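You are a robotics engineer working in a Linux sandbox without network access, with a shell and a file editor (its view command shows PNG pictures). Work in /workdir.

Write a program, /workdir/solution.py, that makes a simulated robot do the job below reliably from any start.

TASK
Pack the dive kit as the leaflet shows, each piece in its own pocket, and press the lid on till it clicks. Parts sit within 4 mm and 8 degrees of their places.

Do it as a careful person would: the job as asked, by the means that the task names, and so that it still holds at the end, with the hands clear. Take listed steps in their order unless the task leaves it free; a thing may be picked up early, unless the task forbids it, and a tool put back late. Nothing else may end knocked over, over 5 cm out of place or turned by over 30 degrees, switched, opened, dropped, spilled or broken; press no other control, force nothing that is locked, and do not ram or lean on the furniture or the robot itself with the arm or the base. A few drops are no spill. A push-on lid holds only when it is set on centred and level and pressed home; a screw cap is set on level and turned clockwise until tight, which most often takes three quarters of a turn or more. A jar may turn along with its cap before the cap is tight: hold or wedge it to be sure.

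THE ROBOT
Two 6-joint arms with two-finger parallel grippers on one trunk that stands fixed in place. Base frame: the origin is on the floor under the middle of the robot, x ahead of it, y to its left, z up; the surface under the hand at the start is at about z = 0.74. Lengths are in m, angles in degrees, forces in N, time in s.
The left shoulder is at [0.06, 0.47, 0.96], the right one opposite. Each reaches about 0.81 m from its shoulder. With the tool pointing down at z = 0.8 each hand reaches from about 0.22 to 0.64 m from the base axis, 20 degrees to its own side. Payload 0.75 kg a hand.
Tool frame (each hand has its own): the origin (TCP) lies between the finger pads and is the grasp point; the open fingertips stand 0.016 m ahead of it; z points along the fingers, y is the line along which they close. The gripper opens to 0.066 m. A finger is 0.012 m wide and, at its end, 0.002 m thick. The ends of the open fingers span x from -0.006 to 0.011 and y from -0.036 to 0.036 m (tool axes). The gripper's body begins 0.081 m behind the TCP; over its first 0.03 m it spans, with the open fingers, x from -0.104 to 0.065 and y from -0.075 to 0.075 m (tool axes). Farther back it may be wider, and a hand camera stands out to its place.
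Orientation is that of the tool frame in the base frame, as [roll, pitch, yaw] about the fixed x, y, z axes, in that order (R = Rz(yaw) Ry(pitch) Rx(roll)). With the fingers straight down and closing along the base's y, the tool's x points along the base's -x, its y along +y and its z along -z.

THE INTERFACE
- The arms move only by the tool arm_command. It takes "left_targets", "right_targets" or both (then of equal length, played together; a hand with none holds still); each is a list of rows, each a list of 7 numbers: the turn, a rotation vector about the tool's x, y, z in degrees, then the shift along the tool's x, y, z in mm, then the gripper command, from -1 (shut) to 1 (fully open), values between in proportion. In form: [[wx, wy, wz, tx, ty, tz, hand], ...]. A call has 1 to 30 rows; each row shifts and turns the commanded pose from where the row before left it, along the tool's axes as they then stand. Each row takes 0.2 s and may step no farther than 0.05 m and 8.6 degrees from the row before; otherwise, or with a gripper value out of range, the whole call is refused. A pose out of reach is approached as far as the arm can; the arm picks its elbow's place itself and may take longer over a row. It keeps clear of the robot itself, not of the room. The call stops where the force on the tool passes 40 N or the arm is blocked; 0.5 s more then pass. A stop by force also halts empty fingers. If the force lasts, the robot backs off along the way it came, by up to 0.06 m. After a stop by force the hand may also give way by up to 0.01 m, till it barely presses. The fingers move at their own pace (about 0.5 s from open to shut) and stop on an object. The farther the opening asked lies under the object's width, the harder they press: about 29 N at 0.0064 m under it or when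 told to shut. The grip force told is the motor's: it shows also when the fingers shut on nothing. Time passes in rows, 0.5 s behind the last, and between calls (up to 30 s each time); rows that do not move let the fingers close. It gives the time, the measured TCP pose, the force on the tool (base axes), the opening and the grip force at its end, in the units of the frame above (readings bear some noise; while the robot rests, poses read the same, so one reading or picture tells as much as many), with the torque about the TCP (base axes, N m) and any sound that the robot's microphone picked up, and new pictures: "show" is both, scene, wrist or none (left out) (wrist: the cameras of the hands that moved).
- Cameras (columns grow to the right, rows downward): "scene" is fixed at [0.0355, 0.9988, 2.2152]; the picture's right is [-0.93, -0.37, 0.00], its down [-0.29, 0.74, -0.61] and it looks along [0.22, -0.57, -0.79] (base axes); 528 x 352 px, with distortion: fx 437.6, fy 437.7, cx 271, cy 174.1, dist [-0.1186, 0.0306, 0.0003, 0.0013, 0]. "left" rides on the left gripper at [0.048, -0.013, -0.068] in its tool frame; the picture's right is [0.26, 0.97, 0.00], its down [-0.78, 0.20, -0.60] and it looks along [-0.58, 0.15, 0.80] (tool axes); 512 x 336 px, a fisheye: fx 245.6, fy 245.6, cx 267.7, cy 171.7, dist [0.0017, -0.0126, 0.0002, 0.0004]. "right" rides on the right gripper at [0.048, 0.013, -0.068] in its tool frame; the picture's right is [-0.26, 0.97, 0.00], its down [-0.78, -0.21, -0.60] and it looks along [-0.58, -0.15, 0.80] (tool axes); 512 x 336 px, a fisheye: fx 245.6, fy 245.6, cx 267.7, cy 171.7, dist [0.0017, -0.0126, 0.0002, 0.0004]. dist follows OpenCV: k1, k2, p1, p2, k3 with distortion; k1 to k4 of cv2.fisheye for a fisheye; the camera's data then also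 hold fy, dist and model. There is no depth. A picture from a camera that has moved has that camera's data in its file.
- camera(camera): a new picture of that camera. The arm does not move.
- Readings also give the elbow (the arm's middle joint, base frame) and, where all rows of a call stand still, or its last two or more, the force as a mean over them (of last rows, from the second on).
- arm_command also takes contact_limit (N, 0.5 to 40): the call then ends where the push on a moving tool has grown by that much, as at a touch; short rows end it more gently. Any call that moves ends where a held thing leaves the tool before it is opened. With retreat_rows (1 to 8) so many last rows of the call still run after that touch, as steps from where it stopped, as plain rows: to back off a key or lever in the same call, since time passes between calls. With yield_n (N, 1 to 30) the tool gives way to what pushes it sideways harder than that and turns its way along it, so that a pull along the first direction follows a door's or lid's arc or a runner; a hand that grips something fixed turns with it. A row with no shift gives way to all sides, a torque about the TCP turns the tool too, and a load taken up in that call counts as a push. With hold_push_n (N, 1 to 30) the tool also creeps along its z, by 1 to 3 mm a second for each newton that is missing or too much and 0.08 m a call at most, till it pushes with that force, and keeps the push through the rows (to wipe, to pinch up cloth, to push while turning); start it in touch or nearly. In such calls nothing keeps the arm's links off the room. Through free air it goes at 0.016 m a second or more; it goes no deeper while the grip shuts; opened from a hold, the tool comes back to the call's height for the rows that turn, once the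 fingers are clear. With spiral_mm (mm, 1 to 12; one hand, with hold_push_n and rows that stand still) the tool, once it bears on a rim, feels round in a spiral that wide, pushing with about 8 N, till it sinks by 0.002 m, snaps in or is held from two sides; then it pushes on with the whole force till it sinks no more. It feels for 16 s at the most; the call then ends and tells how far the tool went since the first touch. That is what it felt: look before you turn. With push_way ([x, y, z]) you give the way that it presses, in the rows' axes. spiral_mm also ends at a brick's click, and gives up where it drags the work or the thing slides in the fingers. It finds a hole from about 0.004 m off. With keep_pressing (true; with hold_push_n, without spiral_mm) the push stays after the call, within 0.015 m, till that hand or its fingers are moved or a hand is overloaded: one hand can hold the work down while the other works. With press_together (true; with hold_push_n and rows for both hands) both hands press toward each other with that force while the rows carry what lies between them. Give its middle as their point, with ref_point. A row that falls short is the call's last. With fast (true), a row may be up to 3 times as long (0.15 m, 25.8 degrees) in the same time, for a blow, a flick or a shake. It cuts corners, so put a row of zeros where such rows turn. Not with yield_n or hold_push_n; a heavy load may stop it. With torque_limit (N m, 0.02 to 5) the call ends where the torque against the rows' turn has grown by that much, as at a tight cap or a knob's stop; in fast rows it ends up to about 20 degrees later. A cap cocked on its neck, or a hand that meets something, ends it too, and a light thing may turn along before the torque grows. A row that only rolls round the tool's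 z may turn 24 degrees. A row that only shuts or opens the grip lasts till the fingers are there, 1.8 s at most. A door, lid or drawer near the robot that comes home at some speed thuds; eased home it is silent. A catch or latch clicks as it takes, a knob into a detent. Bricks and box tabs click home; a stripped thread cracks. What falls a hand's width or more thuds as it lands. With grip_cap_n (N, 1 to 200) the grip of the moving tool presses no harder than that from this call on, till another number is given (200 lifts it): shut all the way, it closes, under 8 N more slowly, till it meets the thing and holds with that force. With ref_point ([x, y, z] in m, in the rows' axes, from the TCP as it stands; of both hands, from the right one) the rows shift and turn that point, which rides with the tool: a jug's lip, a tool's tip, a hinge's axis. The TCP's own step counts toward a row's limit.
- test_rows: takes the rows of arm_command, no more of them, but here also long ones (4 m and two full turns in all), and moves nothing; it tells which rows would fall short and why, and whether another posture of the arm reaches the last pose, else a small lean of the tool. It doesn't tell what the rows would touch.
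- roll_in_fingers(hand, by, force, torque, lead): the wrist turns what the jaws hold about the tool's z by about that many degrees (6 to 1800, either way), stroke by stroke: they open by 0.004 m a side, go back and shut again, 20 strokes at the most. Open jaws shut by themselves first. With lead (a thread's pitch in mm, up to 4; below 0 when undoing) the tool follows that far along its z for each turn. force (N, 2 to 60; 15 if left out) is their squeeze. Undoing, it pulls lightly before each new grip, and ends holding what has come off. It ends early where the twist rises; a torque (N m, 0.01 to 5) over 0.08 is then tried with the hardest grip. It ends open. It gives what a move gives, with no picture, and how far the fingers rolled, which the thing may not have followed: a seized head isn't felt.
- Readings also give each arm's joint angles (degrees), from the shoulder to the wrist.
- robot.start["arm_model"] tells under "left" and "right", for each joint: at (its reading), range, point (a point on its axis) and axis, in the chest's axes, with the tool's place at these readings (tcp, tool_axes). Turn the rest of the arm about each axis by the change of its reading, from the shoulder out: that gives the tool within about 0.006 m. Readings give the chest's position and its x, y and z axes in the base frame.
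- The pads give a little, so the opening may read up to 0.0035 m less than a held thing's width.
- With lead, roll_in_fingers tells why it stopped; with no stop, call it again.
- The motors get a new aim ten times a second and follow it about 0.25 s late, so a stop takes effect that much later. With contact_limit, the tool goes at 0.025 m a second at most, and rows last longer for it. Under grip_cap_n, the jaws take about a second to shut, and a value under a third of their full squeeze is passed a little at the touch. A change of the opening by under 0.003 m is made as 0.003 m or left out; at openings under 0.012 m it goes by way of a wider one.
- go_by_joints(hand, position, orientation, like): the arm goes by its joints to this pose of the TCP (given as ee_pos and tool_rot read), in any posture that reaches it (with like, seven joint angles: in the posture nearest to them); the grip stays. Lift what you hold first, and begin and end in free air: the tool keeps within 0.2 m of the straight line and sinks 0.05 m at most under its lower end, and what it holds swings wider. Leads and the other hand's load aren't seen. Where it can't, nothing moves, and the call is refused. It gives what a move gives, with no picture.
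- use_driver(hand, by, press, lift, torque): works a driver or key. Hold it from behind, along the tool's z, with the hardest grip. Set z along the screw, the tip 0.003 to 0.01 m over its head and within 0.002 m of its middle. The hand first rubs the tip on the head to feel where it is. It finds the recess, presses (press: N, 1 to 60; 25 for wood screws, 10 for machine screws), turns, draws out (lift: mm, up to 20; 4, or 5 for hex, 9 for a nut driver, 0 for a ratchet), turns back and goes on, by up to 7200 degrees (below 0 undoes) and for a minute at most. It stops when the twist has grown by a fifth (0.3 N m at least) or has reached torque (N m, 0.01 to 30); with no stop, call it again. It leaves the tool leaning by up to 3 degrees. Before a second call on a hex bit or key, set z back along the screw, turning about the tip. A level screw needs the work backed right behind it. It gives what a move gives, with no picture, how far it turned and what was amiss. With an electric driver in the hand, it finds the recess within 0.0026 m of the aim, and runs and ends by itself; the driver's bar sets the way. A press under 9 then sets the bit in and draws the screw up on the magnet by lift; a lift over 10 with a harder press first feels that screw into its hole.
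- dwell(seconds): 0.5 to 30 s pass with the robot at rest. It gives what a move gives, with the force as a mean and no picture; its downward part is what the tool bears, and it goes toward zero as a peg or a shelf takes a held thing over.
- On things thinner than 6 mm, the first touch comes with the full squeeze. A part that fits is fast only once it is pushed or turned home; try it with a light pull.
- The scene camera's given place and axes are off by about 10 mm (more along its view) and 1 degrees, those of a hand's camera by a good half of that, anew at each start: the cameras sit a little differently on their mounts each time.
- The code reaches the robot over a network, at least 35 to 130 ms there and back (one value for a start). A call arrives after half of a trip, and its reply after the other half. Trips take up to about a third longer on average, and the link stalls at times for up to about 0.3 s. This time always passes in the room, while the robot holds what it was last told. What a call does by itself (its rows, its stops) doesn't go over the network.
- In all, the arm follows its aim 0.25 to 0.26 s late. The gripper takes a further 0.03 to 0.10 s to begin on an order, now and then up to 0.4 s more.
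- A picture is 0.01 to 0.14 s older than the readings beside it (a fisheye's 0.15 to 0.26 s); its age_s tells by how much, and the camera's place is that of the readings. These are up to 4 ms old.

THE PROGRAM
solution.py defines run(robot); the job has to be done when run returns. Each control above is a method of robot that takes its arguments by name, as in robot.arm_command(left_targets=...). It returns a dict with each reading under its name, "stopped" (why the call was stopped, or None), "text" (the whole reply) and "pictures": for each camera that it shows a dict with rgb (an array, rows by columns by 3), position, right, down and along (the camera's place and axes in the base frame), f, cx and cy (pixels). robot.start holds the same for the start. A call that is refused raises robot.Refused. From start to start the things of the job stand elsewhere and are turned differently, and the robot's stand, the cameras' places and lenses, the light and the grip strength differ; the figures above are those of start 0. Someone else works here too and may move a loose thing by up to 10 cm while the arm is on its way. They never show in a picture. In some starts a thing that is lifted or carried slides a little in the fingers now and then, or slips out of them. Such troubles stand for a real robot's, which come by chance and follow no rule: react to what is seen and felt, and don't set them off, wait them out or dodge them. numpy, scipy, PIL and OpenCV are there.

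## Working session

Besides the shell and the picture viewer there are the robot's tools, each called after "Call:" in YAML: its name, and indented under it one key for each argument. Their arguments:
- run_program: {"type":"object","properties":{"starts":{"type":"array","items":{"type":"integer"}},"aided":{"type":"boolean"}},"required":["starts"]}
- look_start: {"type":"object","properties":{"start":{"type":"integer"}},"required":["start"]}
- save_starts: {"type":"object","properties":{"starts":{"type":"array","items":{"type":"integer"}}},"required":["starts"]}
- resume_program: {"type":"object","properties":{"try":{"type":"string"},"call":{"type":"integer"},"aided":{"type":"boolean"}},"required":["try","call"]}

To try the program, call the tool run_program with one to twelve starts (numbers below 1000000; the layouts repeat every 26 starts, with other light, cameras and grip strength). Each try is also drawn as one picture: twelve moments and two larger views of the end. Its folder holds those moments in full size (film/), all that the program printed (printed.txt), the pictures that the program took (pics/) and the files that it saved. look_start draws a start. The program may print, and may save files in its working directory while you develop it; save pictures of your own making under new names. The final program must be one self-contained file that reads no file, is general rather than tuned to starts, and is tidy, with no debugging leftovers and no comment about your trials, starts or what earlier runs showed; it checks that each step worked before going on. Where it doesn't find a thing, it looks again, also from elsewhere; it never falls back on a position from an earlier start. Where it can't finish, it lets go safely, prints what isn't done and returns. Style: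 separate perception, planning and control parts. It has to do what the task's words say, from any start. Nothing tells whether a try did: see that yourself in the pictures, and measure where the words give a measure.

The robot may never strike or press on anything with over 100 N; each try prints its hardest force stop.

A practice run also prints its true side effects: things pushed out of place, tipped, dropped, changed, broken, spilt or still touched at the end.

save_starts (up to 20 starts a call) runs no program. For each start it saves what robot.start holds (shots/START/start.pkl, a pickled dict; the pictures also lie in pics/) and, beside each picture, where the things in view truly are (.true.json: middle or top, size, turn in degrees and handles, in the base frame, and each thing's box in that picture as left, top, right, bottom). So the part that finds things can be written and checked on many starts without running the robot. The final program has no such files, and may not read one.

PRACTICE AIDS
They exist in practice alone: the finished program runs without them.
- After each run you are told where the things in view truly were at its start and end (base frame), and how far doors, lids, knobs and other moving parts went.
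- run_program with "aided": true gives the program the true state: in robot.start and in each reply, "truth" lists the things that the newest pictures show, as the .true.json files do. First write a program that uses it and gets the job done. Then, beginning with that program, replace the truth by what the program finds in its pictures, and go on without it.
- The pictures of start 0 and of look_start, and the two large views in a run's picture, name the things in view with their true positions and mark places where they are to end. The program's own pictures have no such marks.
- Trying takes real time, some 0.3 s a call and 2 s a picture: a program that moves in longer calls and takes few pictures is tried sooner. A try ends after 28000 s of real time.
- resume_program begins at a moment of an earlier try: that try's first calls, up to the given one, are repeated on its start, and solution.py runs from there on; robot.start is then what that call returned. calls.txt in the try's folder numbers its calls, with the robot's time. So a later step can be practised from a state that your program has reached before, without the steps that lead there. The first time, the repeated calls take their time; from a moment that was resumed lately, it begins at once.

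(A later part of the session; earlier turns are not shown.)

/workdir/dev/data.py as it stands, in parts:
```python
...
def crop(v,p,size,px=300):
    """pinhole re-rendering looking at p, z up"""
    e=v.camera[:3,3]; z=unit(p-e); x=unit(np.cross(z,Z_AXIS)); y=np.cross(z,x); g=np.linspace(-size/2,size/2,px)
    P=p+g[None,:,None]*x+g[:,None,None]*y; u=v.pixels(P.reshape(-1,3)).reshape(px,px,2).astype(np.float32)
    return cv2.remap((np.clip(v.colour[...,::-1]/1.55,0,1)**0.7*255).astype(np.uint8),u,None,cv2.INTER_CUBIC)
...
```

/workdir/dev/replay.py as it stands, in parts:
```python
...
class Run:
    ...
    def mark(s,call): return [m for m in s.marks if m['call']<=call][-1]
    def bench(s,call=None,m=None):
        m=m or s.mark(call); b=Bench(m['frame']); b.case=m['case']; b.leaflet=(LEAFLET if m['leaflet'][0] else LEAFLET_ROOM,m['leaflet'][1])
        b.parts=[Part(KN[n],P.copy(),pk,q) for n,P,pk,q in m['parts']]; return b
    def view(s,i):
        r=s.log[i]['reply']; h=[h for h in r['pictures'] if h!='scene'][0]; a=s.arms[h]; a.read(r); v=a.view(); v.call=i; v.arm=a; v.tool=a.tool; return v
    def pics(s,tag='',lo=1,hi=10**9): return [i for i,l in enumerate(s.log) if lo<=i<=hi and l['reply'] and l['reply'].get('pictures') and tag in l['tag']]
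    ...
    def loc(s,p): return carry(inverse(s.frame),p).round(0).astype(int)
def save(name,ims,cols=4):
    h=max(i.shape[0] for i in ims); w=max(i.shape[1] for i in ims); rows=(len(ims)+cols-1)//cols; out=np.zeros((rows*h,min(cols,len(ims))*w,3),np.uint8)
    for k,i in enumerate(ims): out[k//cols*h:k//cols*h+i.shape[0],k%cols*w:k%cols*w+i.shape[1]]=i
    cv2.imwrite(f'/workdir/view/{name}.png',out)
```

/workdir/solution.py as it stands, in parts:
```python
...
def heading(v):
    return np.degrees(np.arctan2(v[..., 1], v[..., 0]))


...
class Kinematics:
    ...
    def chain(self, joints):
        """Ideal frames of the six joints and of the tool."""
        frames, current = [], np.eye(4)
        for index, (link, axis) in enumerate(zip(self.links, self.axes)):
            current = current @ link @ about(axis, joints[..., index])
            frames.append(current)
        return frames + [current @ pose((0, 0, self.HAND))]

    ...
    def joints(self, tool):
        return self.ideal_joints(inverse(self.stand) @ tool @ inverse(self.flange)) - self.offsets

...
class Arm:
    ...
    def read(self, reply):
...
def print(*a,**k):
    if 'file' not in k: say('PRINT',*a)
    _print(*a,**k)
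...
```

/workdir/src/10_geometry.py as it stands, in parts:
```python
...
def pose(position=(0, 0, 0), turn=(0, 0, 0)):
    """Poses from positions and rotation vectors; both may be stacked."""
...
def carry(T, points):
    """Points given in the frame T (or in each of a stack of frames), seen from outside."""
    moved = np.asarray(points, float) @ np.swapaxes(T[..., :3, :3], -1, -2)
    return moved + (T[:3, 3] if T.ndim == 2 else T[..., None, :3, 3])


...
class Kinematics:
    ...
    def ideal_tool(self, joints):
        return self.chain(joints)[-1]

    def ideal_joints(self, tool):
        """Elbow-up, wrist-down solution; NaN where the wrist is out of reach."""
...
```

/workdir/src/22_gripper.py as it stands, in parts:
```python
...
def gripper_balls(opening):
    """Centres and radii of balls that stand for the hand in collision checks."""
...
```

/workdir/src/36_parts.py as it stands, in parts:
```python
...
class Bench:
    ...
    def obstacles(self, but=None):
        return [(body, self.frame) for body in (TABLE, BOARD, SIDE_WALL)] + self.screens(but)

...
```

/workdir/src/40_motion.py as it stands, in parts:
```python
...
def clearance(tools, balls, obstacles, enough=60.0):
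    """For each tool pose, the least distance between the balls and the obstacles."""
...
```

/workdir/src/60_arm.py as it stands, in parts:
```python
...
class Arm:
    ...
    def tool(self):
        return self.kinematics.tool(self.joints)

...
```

View /workdir/runs/017_start27/film.png

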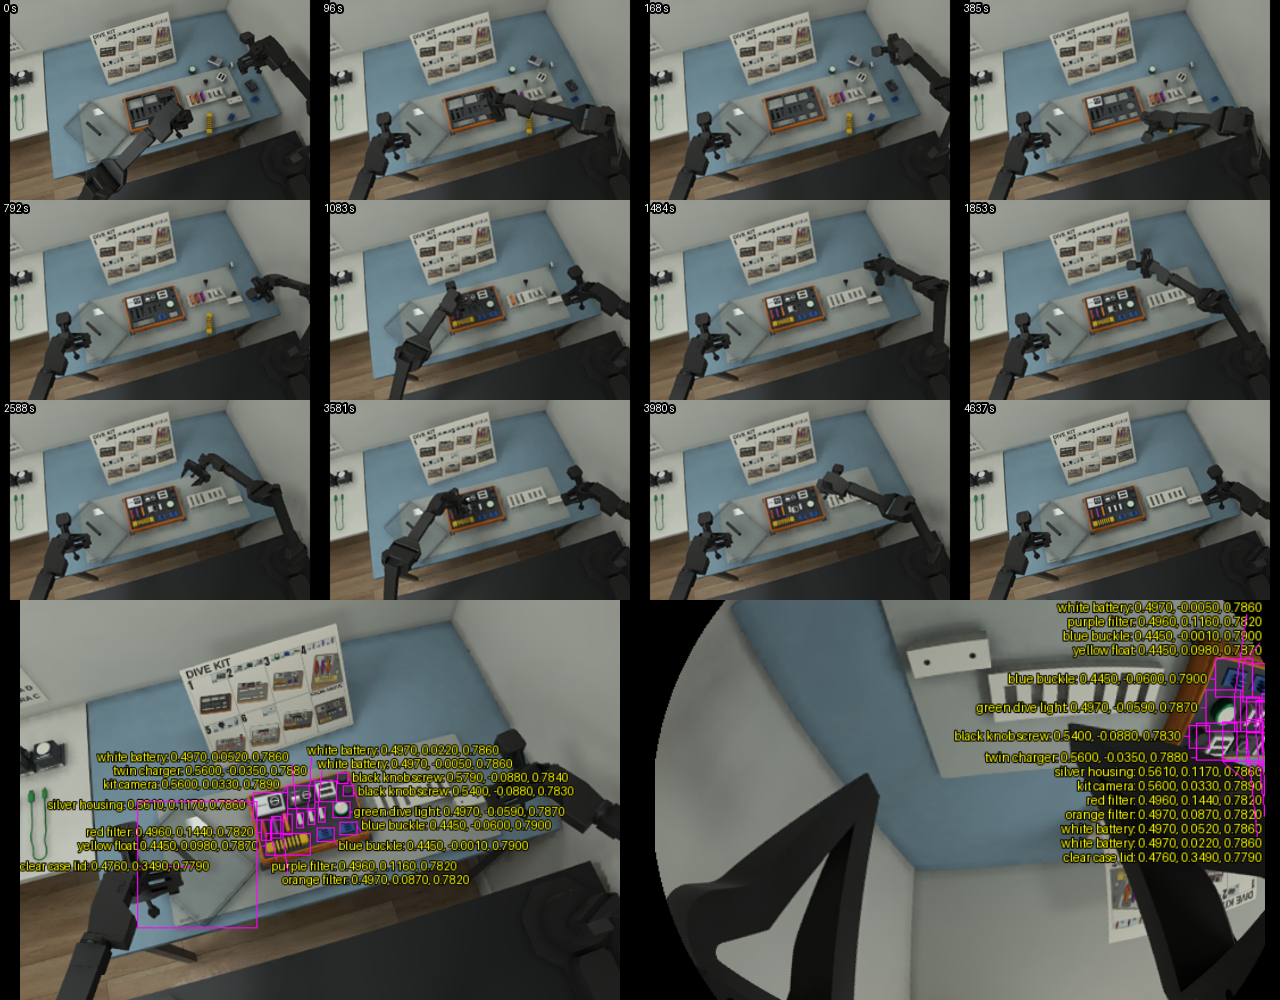

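```bash
cd /workdir; sed -n 176,330p runs/017_start27/trace.txt | cut -c1-150 | grep -v "hand q\|confirm True"
```

```text
 475   seat purple filter True q0.87 off [ 0.  -0.1  0.8] err[-1.  -1.1  0.8] yaw0.2 tilt1/0
 475   done cpu 7s clock 1085 real 1097
 475 == orange filter
 478   seen True 0.92 0s [211 -14 -14] err[ 0.2 -0.3  0.3] yaw0.4 tilt0/0
 478   pick right w10 tilt0 margin22 tip [0. 0. 7.] 
 487   to [  30 -146  -18] tilt0/0
 495     lower left 0.6 [-1.3 -1.6 -0.6 -0.2  0.3  0. ]
 500   seen True 0.85 0s [  25 -144  -16] err[-1.4 -0.4  1.9] yaw0.6 tilt1/0
 500   pick left w10 tilt1 margin19 tip [ 0.  0. 11.] 
 511   to [-59 -14  -6] tilt0/0
 522     unsettled [ 0.1  0.4 -1.4  0.1 -0.2  0. ]
 532     lower left 1.1 [-2.   1.  -1.1  0.4  0.2  0.1]
 532     insert True (0, 0, 0)
 535   seat orange filter True q0.88 off [ 0.6 -0.6  0.3] err[-1.4 -0.6  0.3] yaw-0.4 tilt1/0
 535   done cpu 8s clock 1190 real 1205
 535 == battery
 539   seen True 0.75 2s [347 -10 -19] err[ 2.  -0.8  0.2] yaw-1.5 tilt0/0
 539   pick right w32 tilt45 margin12 tip [0.  0.  9.5] 
 549   to [ -70 -146  -23] tilt0/30
 556     lower left -1.1 [-0.1  1.5  1.1  0.1 -0.   0.2]
 561   seen True 0.76 2s [ -76 -134  -34] err[-0.7  0.2  0.6] yaw0.0 tilt90/90
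 561   pick left w32 tilt0 margin29 tip [ 0.   0.  -6.5] 
 575   to [ -70 -146  -35] tilt90/0
 584     lower left 0.7 [-0.9  1.6 -0.7  0.5  0.   0.3]
 589   seen True 0.86 0s [ -68 -145  -35] err[0.2 0.4 0.5] yaw0.0 tilt90/90
 589   pick left w32 tilt50 margin18 tip [0.  0.  9.5] 
 599   to [-22 -14  -2] tilt0/40
 608     lower left 18.9 [ -1.8   1.  -18.9   0.3   0.3  -0.3]
 608     insert False (0, 0, 0)
 608   to [-22 -14  -2] tilt0/40
 621     lower left 1.9 [-0.2  0.4 -1.9  0.5 -0.2 -0.1]
 621     insert True (0, 0, 0)
 624   seat battery True q0.72 off [0.5 0.5 1.5] err[-0.4  0.5  1.5] yaw-0.3 tilt2/0
 624   done cpu 28s clock 1372 real 1391
 624 == battery
 627   seen True 0.77 2s [377  -9 -19] err[ 2.3 -1.  -0.2] yaw-1.0 tilt0/0
 627   pick right w32 tilt35 margin31 tip [0.  0.  9.5] 
 638   to [  6 -14   1] tilt0/35
 640   to [  6 -14  -2] tilt0/23
 652     unsettled [ 1.9  1.7  6.5  0.  -0.7  0. ]
 655     lower left 13.4 [ -1.1  -2.5 -13.4  -0.7   0.6   0.2]
 655     insert False (0, 0, 0)
 655   to [  6 -14  -2] tilt0/23
 666     unsettled [ 0.5  1.4  4.   0.6 -0.3  0.1]
 669     lower left 12.9 [ -0.6  -2.5 -12.9  -0.6   0.3  -0.1]
 669     insert True (0, 0, 0)
 672   seat battery True q0.69 off [ 0.1 -1.  -0.1] err[ -0.9 -10.  -11.1] yaw0.0 tilt1/54 <<<
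 672   done cpu 9s clock 1448 real 1473
 672 == battery
 674   seen True 0.77 1s [511 141 -30] err[ 1.  -1.3  0.8] yaw0.0 tilt0/0
 674   pick right w11 tilt30 margin16 tip [ 0.  -0.   6.5] 
 687   to [ 34 -14   1] tilt0/30
 699     lower left -2.5 [-0.2  0.2  2.5  0.3  0.2 -0. ]
 699     insert True (0, 0, 0)
 702   seat battery True q0.86 off [0.6 0.4 0.6] err[-1.4 -0.6  0.6] yaw-0.5 tilt1/0
 702   done cpu 10s clock 1507 real 1533
 702 == screw
 704   seen True 0.93 0s [321  67 -27] err[ 0.8 -1.2 -0.2] yaw0.0 tilt90/90
 704   pick right w25 tilt0 margin12 tip [ 0.   0.  16.1] 
 713   to [  60 -146  -31] tilt72/18
 721     lower left 0.4 [ 0.   0.2 -0.4 -0.4 -0.3 -0.1]
 726   seen True 0.80 1s [  59 -145  -31] err[-0.8  0.3 -0. ] yaw0.0 tilt72/72
 726   pick right w25 tilt42 margin11 tip [ 0.   0.  14.3] 
 735   to [118  68  -5] tilt0/30
 751     lower left 11.2 [ -1.9  -2.6 -11.2  -0.7   0.5   0.1]
 751     insert False (0, 0, 0)
 751   to [118  68  -5] tilt0/30
 760     lower left 11.6 [ -1.9  -2.  -11.6  -0.6   0.6   0. ]
 760     insert False (0, 0, 0)
 760   to [118  68  -5] tilt0/30
 768     lower left 11.0 [ -1.4  -1.1 -11.   -0.3   0.2   0.1]
 768     insert False (1.5, 0, 0)
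 768   to [118  68  -5] tilt0/30
 779     lower left 11.1 [ -2.   -1.8 -11.1  -0.7   0.4   0.5]
 779     insert False (-1.5, 0, 0)
 779   to [118  68  -5] tilt0/30
 789     lower left 10.9 [ -1.2  -1.9 -10.9  -0.5   0.4  -0. ]
 789     insert False (0, 1.5, 0)
 789   to [118  68  -5] tilt0/30
 802     unsettled [ 0.2 -0.8  0.4 -0.3 -0.1 -0. ]
 807     lower left 0.9 [-1.3 -0.3 -0.9  0.1  0.3  0. ]
 811     insert True (0, -1.5, 0)
 814   seat screw True q0.64 off [ 0.6  1.7 -1. ] err[ 0.6  0.7 -2. ] yaw0.0 tilt2/5
 814   done cpu 9s clock 1665 real 1724
 814 == screw
 816   seen True 0.74 1s [439 -37 -27] err[ 1.7 -1.8  0.4] yaw0.0 tilt90/90
 816   pick right w25 tilt52 margin11 tip [ 0.   0.  16.1] 
 826   to [118  30  -5] tilt0/40
 840     unsettled [ 0.9 -0.4  0.   0.2 -0.1 -0.3]
 845     lower left 2.3 [-1.2 -1.5 -2.3 -0.3  0.4 -0.1]
 847     insert True (0, 0, 0)
 850   seat screw True q0.60 off [-0.3  1.1 -1.4] err[ 0.7  0.1 -1.4] yaw0.0 tilt1/0
 850   done cpu 4s clock 1727 real 1793
 850 == check
 854   seat housing True q0.77 off [0.7 0.3 0.3] err[0.  0.6 0.1] yaw-0.5 tilt1/0
 854   seat camera True q0.71 off [-0.6 -0.9 -1.1] err[ 0.4 -0.5 -0.7] yaw-2.0 tilt4/0
 854   seat charger True q0.93 off [-0.2  0.   0.2] err[-0.4  0.4  0.1] yaw-0.1 tilt0/0
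 854   seat light True q0.77 off [0.4 0.3 0.1] err[ 0.1 -0.2  0.2] yaw0.0 tilt1/0
 854   seat buckle True q0.92 off [0.6 0.4 0.3] err[-0.5  0.1  0.5] yaw0.2 tilt0/0
 854   seat buckle True q0.87 off [0.8 0.7 0.1] err[0.5 0.4 0.3] yaw-0.1 tilt0/0
 854   seat float True q0.69 off [0.3 0.  0.5] err[-0.4 -0.2  0.5] yaw-0.1 tilt1/0
 854   seat red filter True q0.89 off [-0.3  0.8 -0.2] err[ 0.1  0.4 -0.3] yaw-0.3 tilt1/0
 854   seat purple filter True q0.82 off [-0.4  0.2  0.2] err[-0.1 -0.2  0.2] yaw1.1 tilt1/0
 854   seat orange filter True q0.94 off [ 0.3 -0.2  0.3] err[-0.5  0.4  0.2] yaw0.1 tilt2/0
 854   seat battery True q0.46 off [0.5 1.2 1. ] err[-0.4  0.8  0.9] yaw-0.5 tilt2/5
 854   seat battery False q0.42 off [-0.3  1.1  0.6] err[ -0.3  -7.3 -10.3] yaw0.0 tilt1/53 <<<
 854   seat battery True q0.82 off [0.7 0.2 0.2] err[-0.4 -0.2  0.3] yaw0.3 tilt0/0
 854   seat screw True q0.76 off [1.1 1.3 0.7] err[ 0.7  0.6 -0.4] yaw0.0 tilt2/5
 854   seat screw True q0.58 off [0.2 0.6 1.2] err[0.7 0.  1.2] yaw0.0 tilt1/0
 854 == battery
 856   seen False 0.77 0s [  4 -14  -1] err[ -0.3  -7.3 -10.3] yaw0.0 tilt1/53 <<<
 856 FORGET battery [  4 -14  -1] err[ -0.3  -7.3 -10.3] yaw0.0 tilt1/53 <<<
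 856 search 10s 2 views {} missing []
 856    found battery 0.69 [211 -32 -11] err[ -18.8 -178.2   -9.3] yaw84.0 tilt96/0 <<<
 858   seen False 0.69 6s [211 -32 -11] err[ -18.8 -178.2   -9.3] yaw84.0 tilt96/0 <<<
 858 FORGET battery [211 -32 -11] err[ -18.8 -178.2   -9.3] yaw84.0 tilt96/0 <<<
 858 search 19s 2 views {} missing []
```

```bash
cd /workdir; sed -n 331,700p runs/017_start27/trace.txt | cut -c1-130 | grep "==\|seat.*False\|FAILED\|done\|insert\|PRINT\|pick" | tail -60; ls -la runs/017_start27/ | head -20; du -sh runs; df -h /workdir | tail -1
```

```text
 862 PRINT Setback: no hand can take the battery
 866 PRINT Setback: no hand can take the battery
 871 PRINT Setback: no hand can take the battery
 878 PRINT Setback: no hand can take the battery
 942 PRINT Setback: the battery cannot be found
 953 PRINT Setback: the battery cannot be found
 967 PRINT Setback: the battery cannot be found
 979 PRINT Setback: the battery cannot be found
1011 PRINT Setback: the battery cannot be found
1042 PRINT Setback: the battery cannot be found
1043   FAILED cpu 1581s clock 3298 real 4119
1043 == check
1047   seat battery False q0.44 off [1.1 1.3 0.8] err[0.1 0.4 0.6] yaw-1.3 tilt2/5
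1047 == battery
1058 PRINT Setback: the battery cannot be found
1069   pick left w32 tilt17 margin16 tip [0.  0.  9.5] 
1101     insert False (0, 0, 0)
1114     insert False (0, 0, 0)
1129     insert False (1.5, 0, 0)
1145     insert False (-1.5, 0, 0)
1154     insert False (0, 1.5, 0)
1164   done cpu 168s clock 3692 real 4584
1164 == battery
1195 PRINT Setback: the battery cannot be found
1214 PRINT Setback: the battery cannot be found
1224   pick right w11 tilt19 margin15 tip [0. 0. 0.] 
1226 PRINT Setback: the battery is not where it was
1251   pick left w32 tilt35 margin19 tip [ 0.   0.  -6.5] 
1273   pick left w11 tilt20 margin16 tip [0.  0.  6.5] 
1301     insert True (0, 0, 0)
1304   done cpu 890s clock 4616 real 5902
1304 == check
1308   seat buckle False q0.61 off [ 0.6  0.3 -2.9] err[-0.2 -0.6 -2.9] yaw-0.7 tilt1/0 <<<
1309 PRINT Not packed: buckle
1309 PRINT The lid is not on.
total 249888
drwxr-xr-x  4 agent agent      4096 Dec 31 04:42 .
drwxr-xr-x 23 agent agent      4096 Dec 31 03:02 ..
-rw-r--r--  1 agent agent     32565 Jan  1  1970 calls.txt
drwxr-xr-x  2 agent agent      4096 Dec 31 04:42 film
-rw-r--r--  1 agent agent   1334304 Jan  1  1970 film.png
-rw-r--r--  1 agent agent 254282858 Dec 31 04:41 log.pkl
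drwxr-xr-x  2 agent agent     36864 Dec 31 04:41 pics
-rw-r--r--  1 agent agent       699 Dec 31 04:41 printed.txt
-rw-r--r--  1 agent agent    116643 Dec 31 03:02 solution.py
-rw-r--r--  1 agent agent     45394 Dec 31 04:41 trace.txt
1.2G	runs
/dev/vda        252G  3.0G   79G   4% /
```

```bash
cd /workdir/dev; ls -la --time-style=full-iso ../runs/016_start*/trace.txt ../runs/016_start*/solution.py | cut -c30-; cat > u7.py <<'EOF'
from replay import *
R=Run('017')
for i in range(159,165):
    l=R.log[i]; r=l['reply']; a=R.arms['right']; a.read(r); F=a.kinematics.chain(a.joints+a.kinematics.offsets)
    print(i,l['name'],l['tag'],len(l['kw'].get('right_targets',[])),a.joints.round(0),'elbow',F[2][:3,3].round(0),'wrist',F[4][:3,3].round(0),'tcp',F[6][:3,3].round(0),r['right_contact_force'],r['stopped'])
print(R.log[162]['reply']['text'][:900]); print(R.log[162]['kw'])
b=R.bench(160); print('leaflet',b.leaflet[1][:3,3],heading(b.leaflet[1][:3,0]))
EOF
python u7.py; grep -n "hand q" ../runs/017_start27/trace.txt | awk '$2>=535 && $2<=700' | cut -c1-140
```

```text
23 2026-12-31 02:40:30.977764566 +0000 ../runs/016_start17/solution.py
57 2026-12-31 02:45:09.301077767 +0000 ../runs/016_start17/trace.txt
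23 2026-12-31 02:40:30.981587696 +0000 ../runs/016_start6/solution.py
24 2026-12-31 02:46:44.680502192 +0000 ../runs/016_start6/trace.txt
159 arm_command fit/inspect 13 [  3.  24. 119.  -1.  13.  46.] elbow [ 235. -454. 1210.] wrist [ 417. -438.  973.] tcp [ 511. -432.  796.] [-8.1, 0.5, 4.5] None
160 arm_command fit/inspect 20 [-15.  41.  86.  44.  67.  80.] elbow [ 297. -525. 1145.] wrist [ 529. -579.  963.] tcp [ 541. -461.  801.] [-11.9, 4.6, 3.4] None
161 arm_command fit/pick 7 [-21.  39. 100.  51.  66.  74.] elbow [ 282. -546. 1156.] wrist [ 472. -611.  934.] tcp [ 487. -476.  786.] [17.2, 6.6, -15.3] None
162 arm_command fit/pick 30 [-21.  38. 101.  51.  66.  73.] elbow [ 278. -545. 1160.] wrist [ 468. -611.  937.] tcp [ 484. -477.  790.] [-9.2, 2.9, 3.5] stopped in row 2 (right hand): the arm was blocked (forearm on something outside); the commanded pose is now the measured one
163 go_by_joints fit/recover 0 [-21.  38. 100.  51.  66.  73.] elbow [ 279. -545. 1160.] wrist [ 469. -611.  938.] tcp [ 485. -477.  790.] [-2.1, 0.3, -0.6] None
164 arm_command fit/recover 7 [-21.  33. 100.  49.  69.  77.] elbow [ 262. -540. 1179.] wrist [ 470. -611.  974.] tcp [ 486. -477.  826.] [0.2, 0.7, -7.1] None
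clock: 506.4
left_ee_pos: [0.3584, 0.3806, 0.9834]
left_tool_rot: [-179.5, 15.6, -179.8]
left_contact_force: [0.4, -0.2, 0.1]
left_wrist_torque: [0.0, 0.08, 0.0]
left_gripper_width: 0.066
left_grip_force: 0.1
left_joint angles: [19.7, -16.2, 0.0, 123.4, -5.6, 58.1, 22.1]
left_elbow: [0.035, 0.479, 1.265]
right_ee_pos: [0.4833, -0.4816, 0.7995]
right_tool_rot: [-153.5, -40.0, 43.4]
right_contact_force: [-9.2, 2.9, 3.5]
right_wrist_torque: [-0.22, -0.1, -0.11]
right_gripper_width: 0.0521
right_grip_force: 0.1
right_joint angles: [-21.2, 37.8, 0.0, 100.6, 51.3, 65.9, 73.2]
right_elbow: [0.2749, -0.553, 1.161]
right joints allow a turn about the tool's z of: [100.0, -240.0]
the right forearm leant on something, up to 34 N
chest position: [0.0001, -0.0002, 0.9601]
chest axes: [[1.0, -0.0002, 0.0], [0.0002, 1.0, 0.0], [0.0, 0.0, 1.0]]
stops so far: 1
stopped in row 2 (right hand): the arm was 
{'right_targets': [[0.8088665717517635, 1.445753960409657, -1.5981666310786722, -27.586998937144244, -13.883574920141825, 11.759133939144363, 0.5757575757575757], [0.5108919058936146, 1.3837283667364233, -1.442227886365383, -25.967135059438874, -17.404107062696653, 10.716486462880539, 0.5757575757575757], [0.39361465234795945, -1.7163721281395867, -5.458109801097453, 2.6852649301907263, -0.8637734042436591, 0.2884575161391467, 0.5757575757575757], [0.4643432577328584, -1.687761951318953, -5.460970279531662, 2.7647209986037637, -0.45895117407405905, 0.04627137442651019, 0.5757575757575757], [0.533289596226247, -1.657187745484162, -5.462716206549682, 2.792550107974364, -0.05006848490927496, -0.19641468006375362, 0.5757575757575757], [0.5999317504766394, -1.6248890473039364, -5.46382075281754, 2.7721998848503233, 0.35871211533913083, -0.44385211895962584, 0.5757575757575757], [0.6649752696297339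, -1.5908556450603644, -5.463785612364558, 2.7005202168712685, 0.7602821042420373, -0.6909830319202683, 0.5757575757575757], [0.7279036006485035, -1.5553846724641711, -5.463060092236709, 2.5816802815655535, 1.1510630443542595, -0.9423652731189804, 0.5757575757575757], [0.7894426948487772, -1.5183086980889975, -5.4611758522329295, 2.4141669065626843, 1.5235902225456357, -1.192609233198823, 0.5757575757575757], [0.8490877752120167, -1.4799843866964129, -5.458555262708222, 2.202751463646692, 1.8749988507469197, -1.4465762132548434, 0.5757575757575757], [0.9993311322427729, -1.3717590712457433, -5.392541473553907, 1.6400133335934868, 1.7703399605853178, -0.8217980971506904, 0.5757575757575757], [1.053177603286275, -1.3242922213364305, -5.391064977485384, 1.396456118032603, 2.049042904738144, -1.0596354473165093, 0.5757575757575757], [2.0076899697607073, -0.3597379135139035, -4.780415053810753, -0.9443880003438494, -2.637035657635579, 8.60372549729857, 0.5757575757575757], [2.0127883987725124, -0.2455852724182591, -4.8117177099262225, -0.7003822191215932, -2.442468352069625, 8.53923801583744, 0.5757575757575757], [1.4513113040085663, -0.9069358059398399, -5.230647153992694, 0.13134005453565578, 1.289817354563013, 1.057281404769924, 0.5757575757575757], [1.4849555831627432, -0.8360773716510302, -5.235575415174501, -0.07631341367277855, 1.4472068611656823, 0.8636531569426324, 0.5757575757575757], [1.5156919319444475, -0.7645715291842857, -5.239760206257528, -0.30716640244594373, 1.5769607038411095, 0.6691541799385732, 0.5757575757575757], [1.5435410843274944, -0.6925702525942379, -5.243237970294395, -0.5580717338683598, 1.6768176273120332, 0.4731174829879592, 0.5757575757575757], [1.5686162726596808, -0.6200111168773784, -5.2459691889216735, -0.8255827586838791, 1.74411223176336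, 0.2766406978840905, 0.5757575757575757], [1.5909340418321447, -0.547029985541732, -5.247985937470316, -1.1061241905216548, 1.7772329501625919, 0.07902811530789222, 0.5757575757575757], [1.6105709751038026, -0.4735330520692778, -5.249256468968286, -1.3957277530869305, 1.7743042348891862, -0.11858846074039775, 0.5757575757575757], [1.627535432551218, -0.3996447471891598, -5.2498083060038745, -1.6905222932812194, 1.734441025664296, -0.3169323930168275, 0.5757575757575757], [1.6418607886140921, -0.32525027507575266, -5.249617699054136, -1.9861847094889526, 1.6566551608308089, -0.5148409430764787, 0.5757575757575757], [1.6535445930932438, -0.2504681136471406, -5.248707452016432, -2.278693623226161, 1.540838426944788, -0.7130638765381718, 0.5757575757575757], [1.6625728841637861, -0.17517410525161123, -5.247061999743681, -2.56355564193251, 1.3869536746815356, -0.9104109800223341, 0.5757575757575757], [1.6689312938386716, -0.099486734671184, -5.24469928155452, -2.8367529630393165, 1.1956911083583464, -1.1076569891008603, 0.5757575757575757], [1.6725570497760887, -0.023284820912454856, -5.241612063196256, -3.0938174112202432, 0.967991139439448, -1.3035878812627288, 0.5757575757575757], [1.673424354640138, 0.05330705345386015, -5.237813294462906, -3.3308910968003147, 0.70533393029541, -1.499001751283572, 0.5757575757575757], [1.6714229169538666, 0.13039460581377504, -5.2333041770664375, -3.543730224162516, 0.4096250870179574, -1.6926646224544584, 0.5757575757575757], [1.6665175983216567, 0.20784129360676962, -5.228092568041882, -3.728789881634725, 0.08309607078604131, -1.8853961660155392, 0.5757575757575757]]}
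leaflet [748.66  41.71 740.34] -83.46008329014558
201: 549     hand q0.82 shown0.83 SLID w-1.0 [-0.5 -0.  11.3  0.1 14.5 -0.2] err[-0.3 -7.9 -8.6] yaw0.1 tilt15/0 <<<
203: 551     hand q0.90 shown0.79  w-1.0 [-0.6 -0.  -0.2  0.  -0.5 -0. ] err[ 2.9  2.1 -9.7] yaw0.1 tilt1/15 <<<
208: 575     hand q0.82 shown0.80  w-1.0 [ 0.1  0.1 -0.7 -0.  -0.6 -0.1] err[ 0.  -0.5  0.7] yaw0.0 tilt90/90
210: 578     hand q0.82 shown0.80  w-1.0 [ 0.1 -0.1 -0.9 -0.1 -0.5 -0.2] err[-0.4  0.3  0.9] yaw0.0 tilt90/90
215: 599     hand q0.81 shown0.88  w-1.0 [ 0.6 -0.  -0.1  0.3  0.2 -0.6] err[-1.  -0.8  0.4] yaw0.0 tilt90/90
217: 601     hand q0.68 shown0.88  w-1.0 [ 0.2  0.1 -0.4  0.3  0.2 -0.3] err[0.4 0.5 0.6] yaw-0.3 tilt0/0
221: 610     hand q0.69 shown0.88  w-1.0 [-0.6  0.4 -1.   0.2  0.7 -0.3] err[-0.  -0.3  0.5] yaw0.2 tilt0/0
230: 638     hand q0.84 shown0.76  w-1.0 [ 0.2  0.   0.2  0.1  1.7 -0.1] err[ 2.3 -1.1 -0.5] yaw-0.8 tilt2/0
232: 640     hand q0.90 shown0.79 SLID w-1.0 [ 0.9  0.   5.8  0.2 12.  -0.3] err[-0.6  3.9 -4.8] yaw-0.4 tilt12/0 <<<
234: 642     hand q0.85 shown0.79  w-1.0 [ 0.5 -0.   0.   0.   0.8  0. ] err[-0.7  2.5 -7.5] yaw-0.6 tilt1/11 <<<
239: 657     hand q0.89 shown0.76  w-1.0 [-0.3 -0.  -0.1 -0.  -0.3  0.1] err[ 0.8  2.9 -3.4] yaw-0.2 tilt1/13 <<<
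249: 687     hand q0.49 shown0.45  w-1.1 [-0.3 -0.1 -0.1  0.   0.2 -0.1] err[ 1.1 -2.3  0.5] yaw0.3 tilt0/0
251: 689     hand q0.50 shown0.45  w-1.1 [ 0.  -0.2 -0.1 -0.3  0.2 -0.2] err[ 0.  -0.7  0.2] yaw0.1 tilt0/0
```

```bash
cd /workdir/dev; cat > u8.py <<'EOF'
from replay import *
R=Run('017'); ims=[]
for i in R.pics(lo=629,hi=672)+R.pics(lo=851,hi=856):
    v=R.view(i); m=R.mark(i+1); b=R.bench(m=m)
    p=carry(R.frame,(6,-14,5)) if i>638 else carry(R.frame,(377,-9,-10))
    im=crop(v,p,110,300); cv2.putText(im,str(i),(5,15),0,0.5,(0,255,255)); ims.append(im)
save('a',ims,5)
EOF
python u8.py
```

```text
(no output)
```

View /workdir/view/a.png

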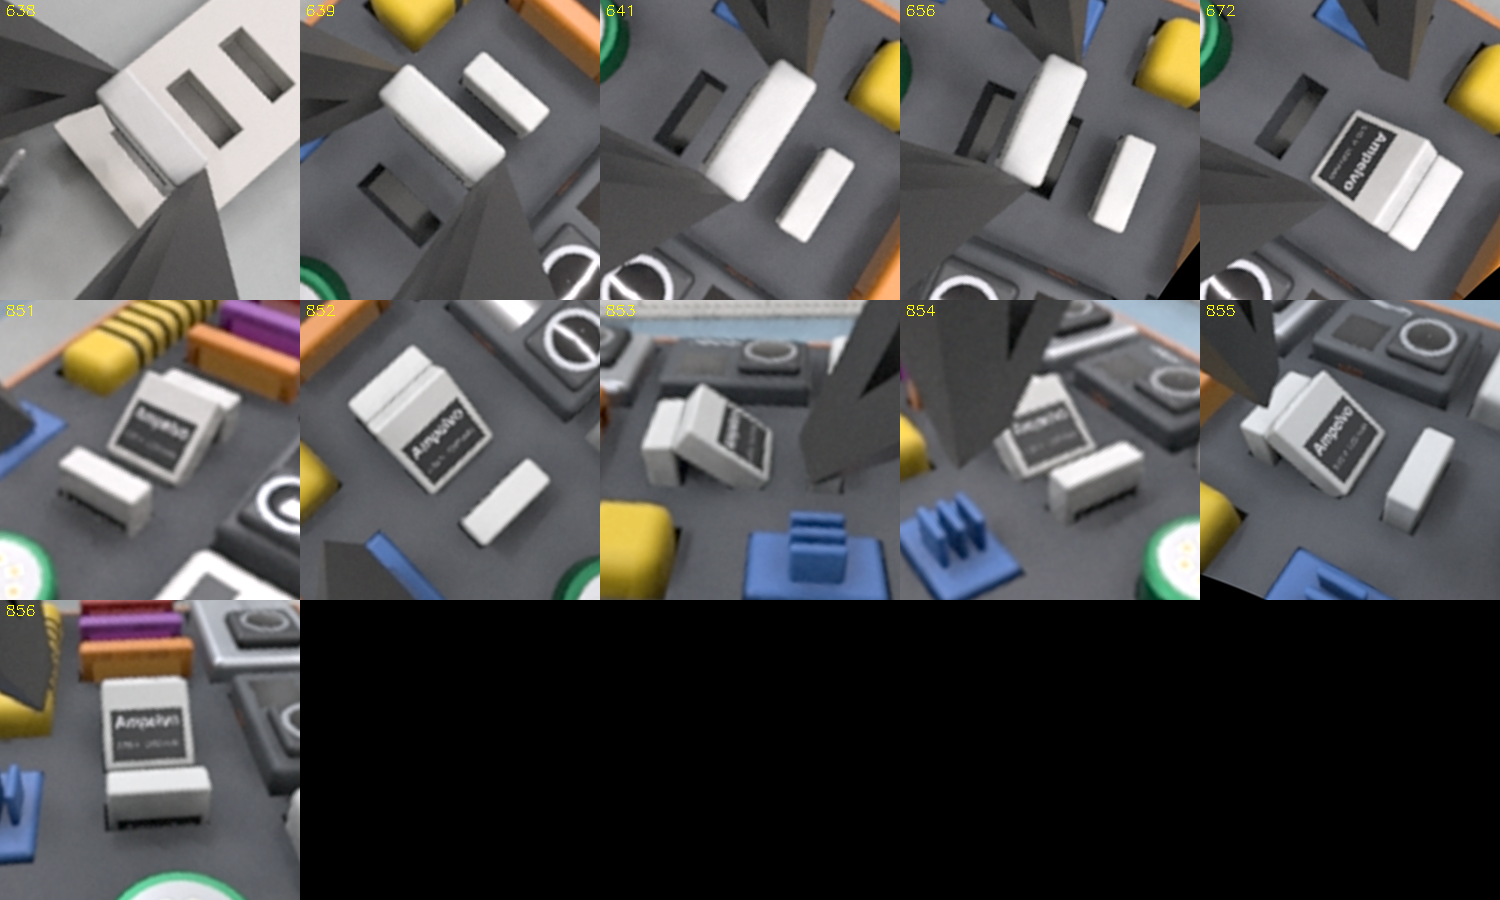

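```bash
cd /workdir/dev; cat >> replay.py <<'EOF'
def commands(R):
    """per call: side, commanded joints of each row, measured joints at the end"""
    cmd={h:None for h in R.arms}; out={}
    for i,l in enumerate(R.log):
        r=l['reply']
        if not r or i==0: continue
        if l['name']=='go_by_joints':
            h=l['kw']['hand']; T=pose(np.array(l['kw']['position'])*1000); T[:3,:3]=Rotation.from_euler('xyz',l['kw']['orientation'],degrees=True).as_matrix(); Ts=[T]
        elif l['name']=='arm_command':
            h='left' if 'left_targets' in l['kw'] else 'right'; T=cmd[h]; Ts=[]
            for row in l['kw'][h+'_targets']: T=T@pose(row[3:6],row[:3]); Ts.append(T)
        else: continue
        a=R.arms[h]; a.read(r); cmd[h]=a.reading if r['stopped'] else T
        out[i]=(h,a.kinematics.ideal_joints(np.array(Ts)),a.joints.copy())
    return out
EOF
cat > u7.py <<'EOF'
from replay import *
R=Run('017'); C=commands(R); k=R.arms['right'].kinematics; b=R.bench(160)
for i in range(158,165):
    h,c,q=C[i]; print(i,R.log[i]['tag'],'cmd',c[-1].round(1),'err',(q-c[-1]).round(1),[x for x in R.log[i]['reply']['text'].split('\n') if 'leant' in x or 'touch' in x or 'short' in x])
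    print('     clear',[round(float(clearance(k.tool(q)[None],gripper_balls(66),[o])[0])) for o in b.obstacles()][:8],'tcp',R.loc(k.tool(q)[:3,3]))
print(C[161][1].round(1)); print(R.log[161]['kw'].keys())
for i,l in enumerate(R.log):
    if l['reply']:
        x=[x for x in l['reply']['text'].split('\n') if not x.startswith(('clock','left_','right_','chest','stops so','left joints','right joints'))]
        if x and i<860: print(i,l['tag'],x[:3]) if not x[0].startswith(('picture','pics')) else None
EOF
python u7.py | cut -c1-250 | head -60
```

```text
158 fit/inspect cmd [ 19.8 -17.3 123.   -5.7  58.3  22.2] err [ 0.2  1.7 -0.4  0.3  0.1  0.2] []
     clear [60, 60, 60, 60, 60, 60, 60, 60] tcp [ 405 -148  201]
159 fit/inspect cmd [  9.2  24.8 108.6 -15.1  19.4  52.5] err [-6.2 -1.1 10.4 14.3 -6.8 -6.5] []
     clear [29, 21, 60, 60, 34, 17, 60, 60] tcp [469 -11   7]
160 fit/inspect cmd [-6.7 43.8 69.8 35.5 73.7 88. ] err [-8.5 -2.4 16.7  8.4 -6.4 -7.9] []
     clear [42, 34, 1, 60, 60, 36, 60, 60] tcp [499  20  13]
161 fit/pick cmd [-15.2  35.4  85.3  42.6  70.3  82.9] err [-5.9  3.3 14.3  8.5 -4.1 -8.9] ['the right forearm leant on something, up to 29 N']
     clear [25, 23, -23, 60, 60, 16, 60, 60] tcp [513 -34  -1]
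162 fit/pick cmd [  5.4  32.8  86.9  -2.9  60.  -30.2] err [-26.6   4.9  13.7  54.1   5.9 103.6] ['the right forearm leant on something, up to 34 N']
     clear [28, 26, -23, 60, 60, 16, 60, 60] tcp [514 -36   2]
163 fit/recover cmd [-21.1  36.4 100.2  51.1  65.9  73.4] err [-0.1  1.4  0.3  0.1  0.1  0.1] []
     clear [28, 27, -23, 60, 60, 16, 60, 60] tcp [514 -36   2]
164 fit/recover cmd [-21.2  30.6  99.9  49.4  69.3  77.3] err [ 0.   2.4  0.5  0.  -0.1 -0. ] []
     clear [60, 57, -22, 60, 60, 50, 60, 60] tcp [514 -35  39]
[[-10.9  40.9  77.8  39.5  70.9  84.5]
 [-15.1  37.9  85.7  43.4  68.1  80.9]
 [-15.2  37.1  85.6  43.2  68.9  81.6]
 [-15.2  36.2  85.5  42.9  69.6  82.2]
 [-15.2  35.4  85.3  42.6  70.3  82.9]
 [-15.2  35.4  85.3  42.6  70.3  82.9]
 [-15.2  35.4  85.3  42.6  70.3  82.9]]
dict_keys(['right_targets'])
126 fit/inspect ["right hand out of reach, approached as far as the arm can: row 14 (row 14: the arm would meet the robot's body; short by 0.007 m and 6.0 degrees)"]
161 fit/pick ['the right forearm leant on something, up to 29 N']
162 fit/pick ['the right forearm leant on something, up to 34 N', 'stopped in row 2 (right hand): the arm was blocked (forearm on something outside); the commanded pose is now the measured one']
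```

```bash
cd /workdir/dev; cat > u7.py <<'EOF'
from replay import *
R=Run('017'); C=commands(R); k=R.arms['right'].kinematics
for i in (125,126,127,128):
    h,c,q=C[i]; print(i,h,R.log[i]['tag'],len(c),'cmd',c[-1].round(1),'err',(q-c[-1]).round(1))
for i in (124,125,126):
  h,c,q=C[i]
  if h=='right':
    T=k.ideal_tool(c); cen,rad=gripper_balls(66); P=carry(T,cen)
    for j in range(len(c)): 
        m=(P[j,:,0]-rad).argmin(); print(i,j+1,c[j].round(0),T[j,:3,3].round(0),'minx',(P[j,m]).round(0),rad[m])
print(R.log[126]['reply']['text'])
print([k for k in R.log[126]['reply']])
EOF
python u7.py | cut -c1-250 | head -80
```

```text
125 right fit/inspect 6 cmd [ 50.9  20.8 103.3 -13.   48.3 -71.8] err [-0.   2.3 -0.2  0.1  0.6  0. ]
126 right fit/inspect 18 cmd [ 70.2  26.3 119.4 -68.5  48.1 -84.8] err [-2.8 -2.1 -2.6  8.3 -0.1  2.1]
127 right fit/pick 30 cmd [ 19.9 -17.2 123.   -6.   58.3  22.6] err [-7.9 -3.9  7.7  7.6 -2.3 -0.2]
128 left fit/pick 30 cmd [ 50.7  27.6  81.8 -18.9  41.6 -76.7] err [-0.1  0.4  0.7  0.1  0.6  0.4]
124 1 [ 50.  32.  94.  -9.  55. -72.] [ 370. -146.  806.] minx [288. -64. 914.] 20.0
124 2 [ 50.  31.  94.  -9.  56. -72.] [ 370. -146.  813.] minx [288. -64. 921.] 20.0
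124 3 [ 50.  30.  94.  -9.  57. -73.] [ 369. -147.  820.] minx [288. -64. 929.] 20.0
124 4 [ 50.  30.  94.  -9.  58. -73.] [ 369. -147.  827.] minx [287. -65. 936.] 20.0
124 5 [ 50.  29.  94.  -8.  59. -73.] [ 369. -147.  834.] minx [287. -65. 943.] 20.0
124 6 [ 50.  29.  94.  -8.  59. -73.] [ 369. -147.  834.] minx [287. -65. 943.] 20.0
124 7 [ 50.  29.  94.  -8.  59. -73.] [ 369. -147.  834.] minx [287. -65. 943.] 20.0
125 1 [ 50.  27.  93.  -8.  60. -73.] [ 368. -147.  849.] minx [287. -65. 957.] 20.0
125 2 [ 50.  24.  99. -11.  54. -72.] [ 365. -150.  850.] minx [274. -75. 956.] 20.0
125 3 [ 51.  21. 103. -13.  48. -72.] [ 363. -151.  856.] minx [262. -84. 958.] 20.0
125 4 [ 51.  21. 103. -13.  48. -72.] [ 363. -151.  856.] minx [262. -84. 958.] 20.0
125 5 [ 51.  21. 103. -13.  48. -72.] [ 363. -151.  856.] minx [262. -84. 958.] 20.0
125 6 [ 51.  21. 103. -13.  48. -72.] [ 363. -151.  856.] minx [262. -84. 958.] 20.0
126 1 [ 52.  20. 104. -17.  49. -73.] [ 360. -152.  859.] minx [251. -89. 955.] 20.0
126 2 [ 54.  20. 105. -21.  49. -74.] [ 358. -154.  861.] minx [241. -96. 950.] 20.0
126 3 [ 55.  19. 106. -24.  49. -74.] [ 356. -155.  863.] minx [ 231. -103.  945.] 20.0
126 4 [ 56.  19. 107. -28.  49. -75.] [ 354. -157.  864.] minx [ 223. -110.  939.] 20.0
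126 5 [ 57.  21. 108. -32.  49. -76.] [ 350. -162.  845.] minx [ 215. -119.  915.] 20.0
126 6 [ 59.  21. 110. -35.  49. -77.] [ 348. -163.  843.] minx [ 207. -127.  907.] 20.0
126 7 [ 60.  22. 111. -39.  48. -78.] [ 346. -164.  841.] minx [ 201. -136.  900.] 20.0
126 8 [ 61.  22. 112. -43.  48. -79.] [ 343. -164.  839.] minx [ 196. -145.  893.] 20.0
126 9 [ 63.  22. 113. -46.  48. -80.] [ 341. -163.  838.] minx [ 191. -154.  887.] 20.0
126 10 [ 64.  22. 114. -50.  48. -81.] [ 339. -162.  837.] minx [ 187. -163.  882.] 20.0
126 11 [ 65.  22. 115. -54.  48. -81.] [ 336. -160.  836.] minx [ 183. -144.  871.] 20.0
126 12 [ 66.  23. 116. -57.  48. -82.] [ 333. -159.  831.] minx [ 178. -153.  862.] 20.0
126 13 [ 68.  24. 117. -61.  48. -83.] [ 329. -158.  825.] minx [ 195. -132.  978.] 42.0
126 14 [ 69.  25. 118. -65.  48. -84.] [ 325. -156.  820.] minx [ 186. -133.  968.] 42.0
126 15 [ 70.  26. 119. -68.  48. -85.] [ 321. -154.  814.] minx [ 177. -135.  958.] 42.0
126 16 [ 70.  26. 119. -68.  48. -85.] [ 321. -154.  814.] minx [ 177. -135.  958.] 42.0
126 17 [ 70.  26. 119. -68.  48. -85.] [ 321. -154.  814.] minx [ 177. -135.  958.] 42.0
126 18 [ 70.  26. 119. -68.  48. -85.] [ 321. -154.  814.] minx [ 177. -135.  958.] 42.0
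clock: 398.4
left_ee_pos: [0.3584, 0.3804, 0.9849]
left_tool_rot: [-179.6, 15.4, -179.9]
left_contact_force: [1.4, -0.6, -0.2]
left_wrist_torque: [-0.04, 0.01, 0.0]
left_gripper_width: 0.066
left_grip_force: 0.0
left_joint angles: [19.8, -16.1, 0.0, 123.0, -5.7, 58.7, 22.2]
left_elbow: [0.0351, 0.479, 1.2651]
right_ee_pos: [0.3302, -0.1572, 0.8253]
right_tool_rot: [158.4, -36.0, 23.0]
right_contact_force: [1.2, 2.0, 4.7]
right_wrist_torque: [-0.01, 0.23, -0.16]
right_gripper_width: 0.066
right_grip_force: 0.1
right_joint angles: [67.4, 24.3, 0.0, 116.8, -60.3, 48.0, -82.7]
right_elbow: [0.128, -0.3061, 1.209]
right hand out of reach, approached as far as the arm can: row 14 (row 14: the arm would meet the robot's body; short by 0.007 m and 6.0 degrees)
right joints allow a turn about the tool's z of: [0.0, -90.0]
chest position: [0.0001, -0.0002, 0.9601]
chest axes: [[1.0, 0.0, 0.0], [0.0, 1.0, 0.0], [0.0, 0.0, 1.0]]
['stopped', 'text', 'clock', 'left_ee_pos', 'left_tool_rot', 'left_contact_force', 'left_wrist_torque', 'left_gripper_width', 'left_grip_force', 'left_joint angles', 'left_elbow', 'right_ee_pos', 'right_tool_rot', 'right_contact_force', 'right_wrist_
```

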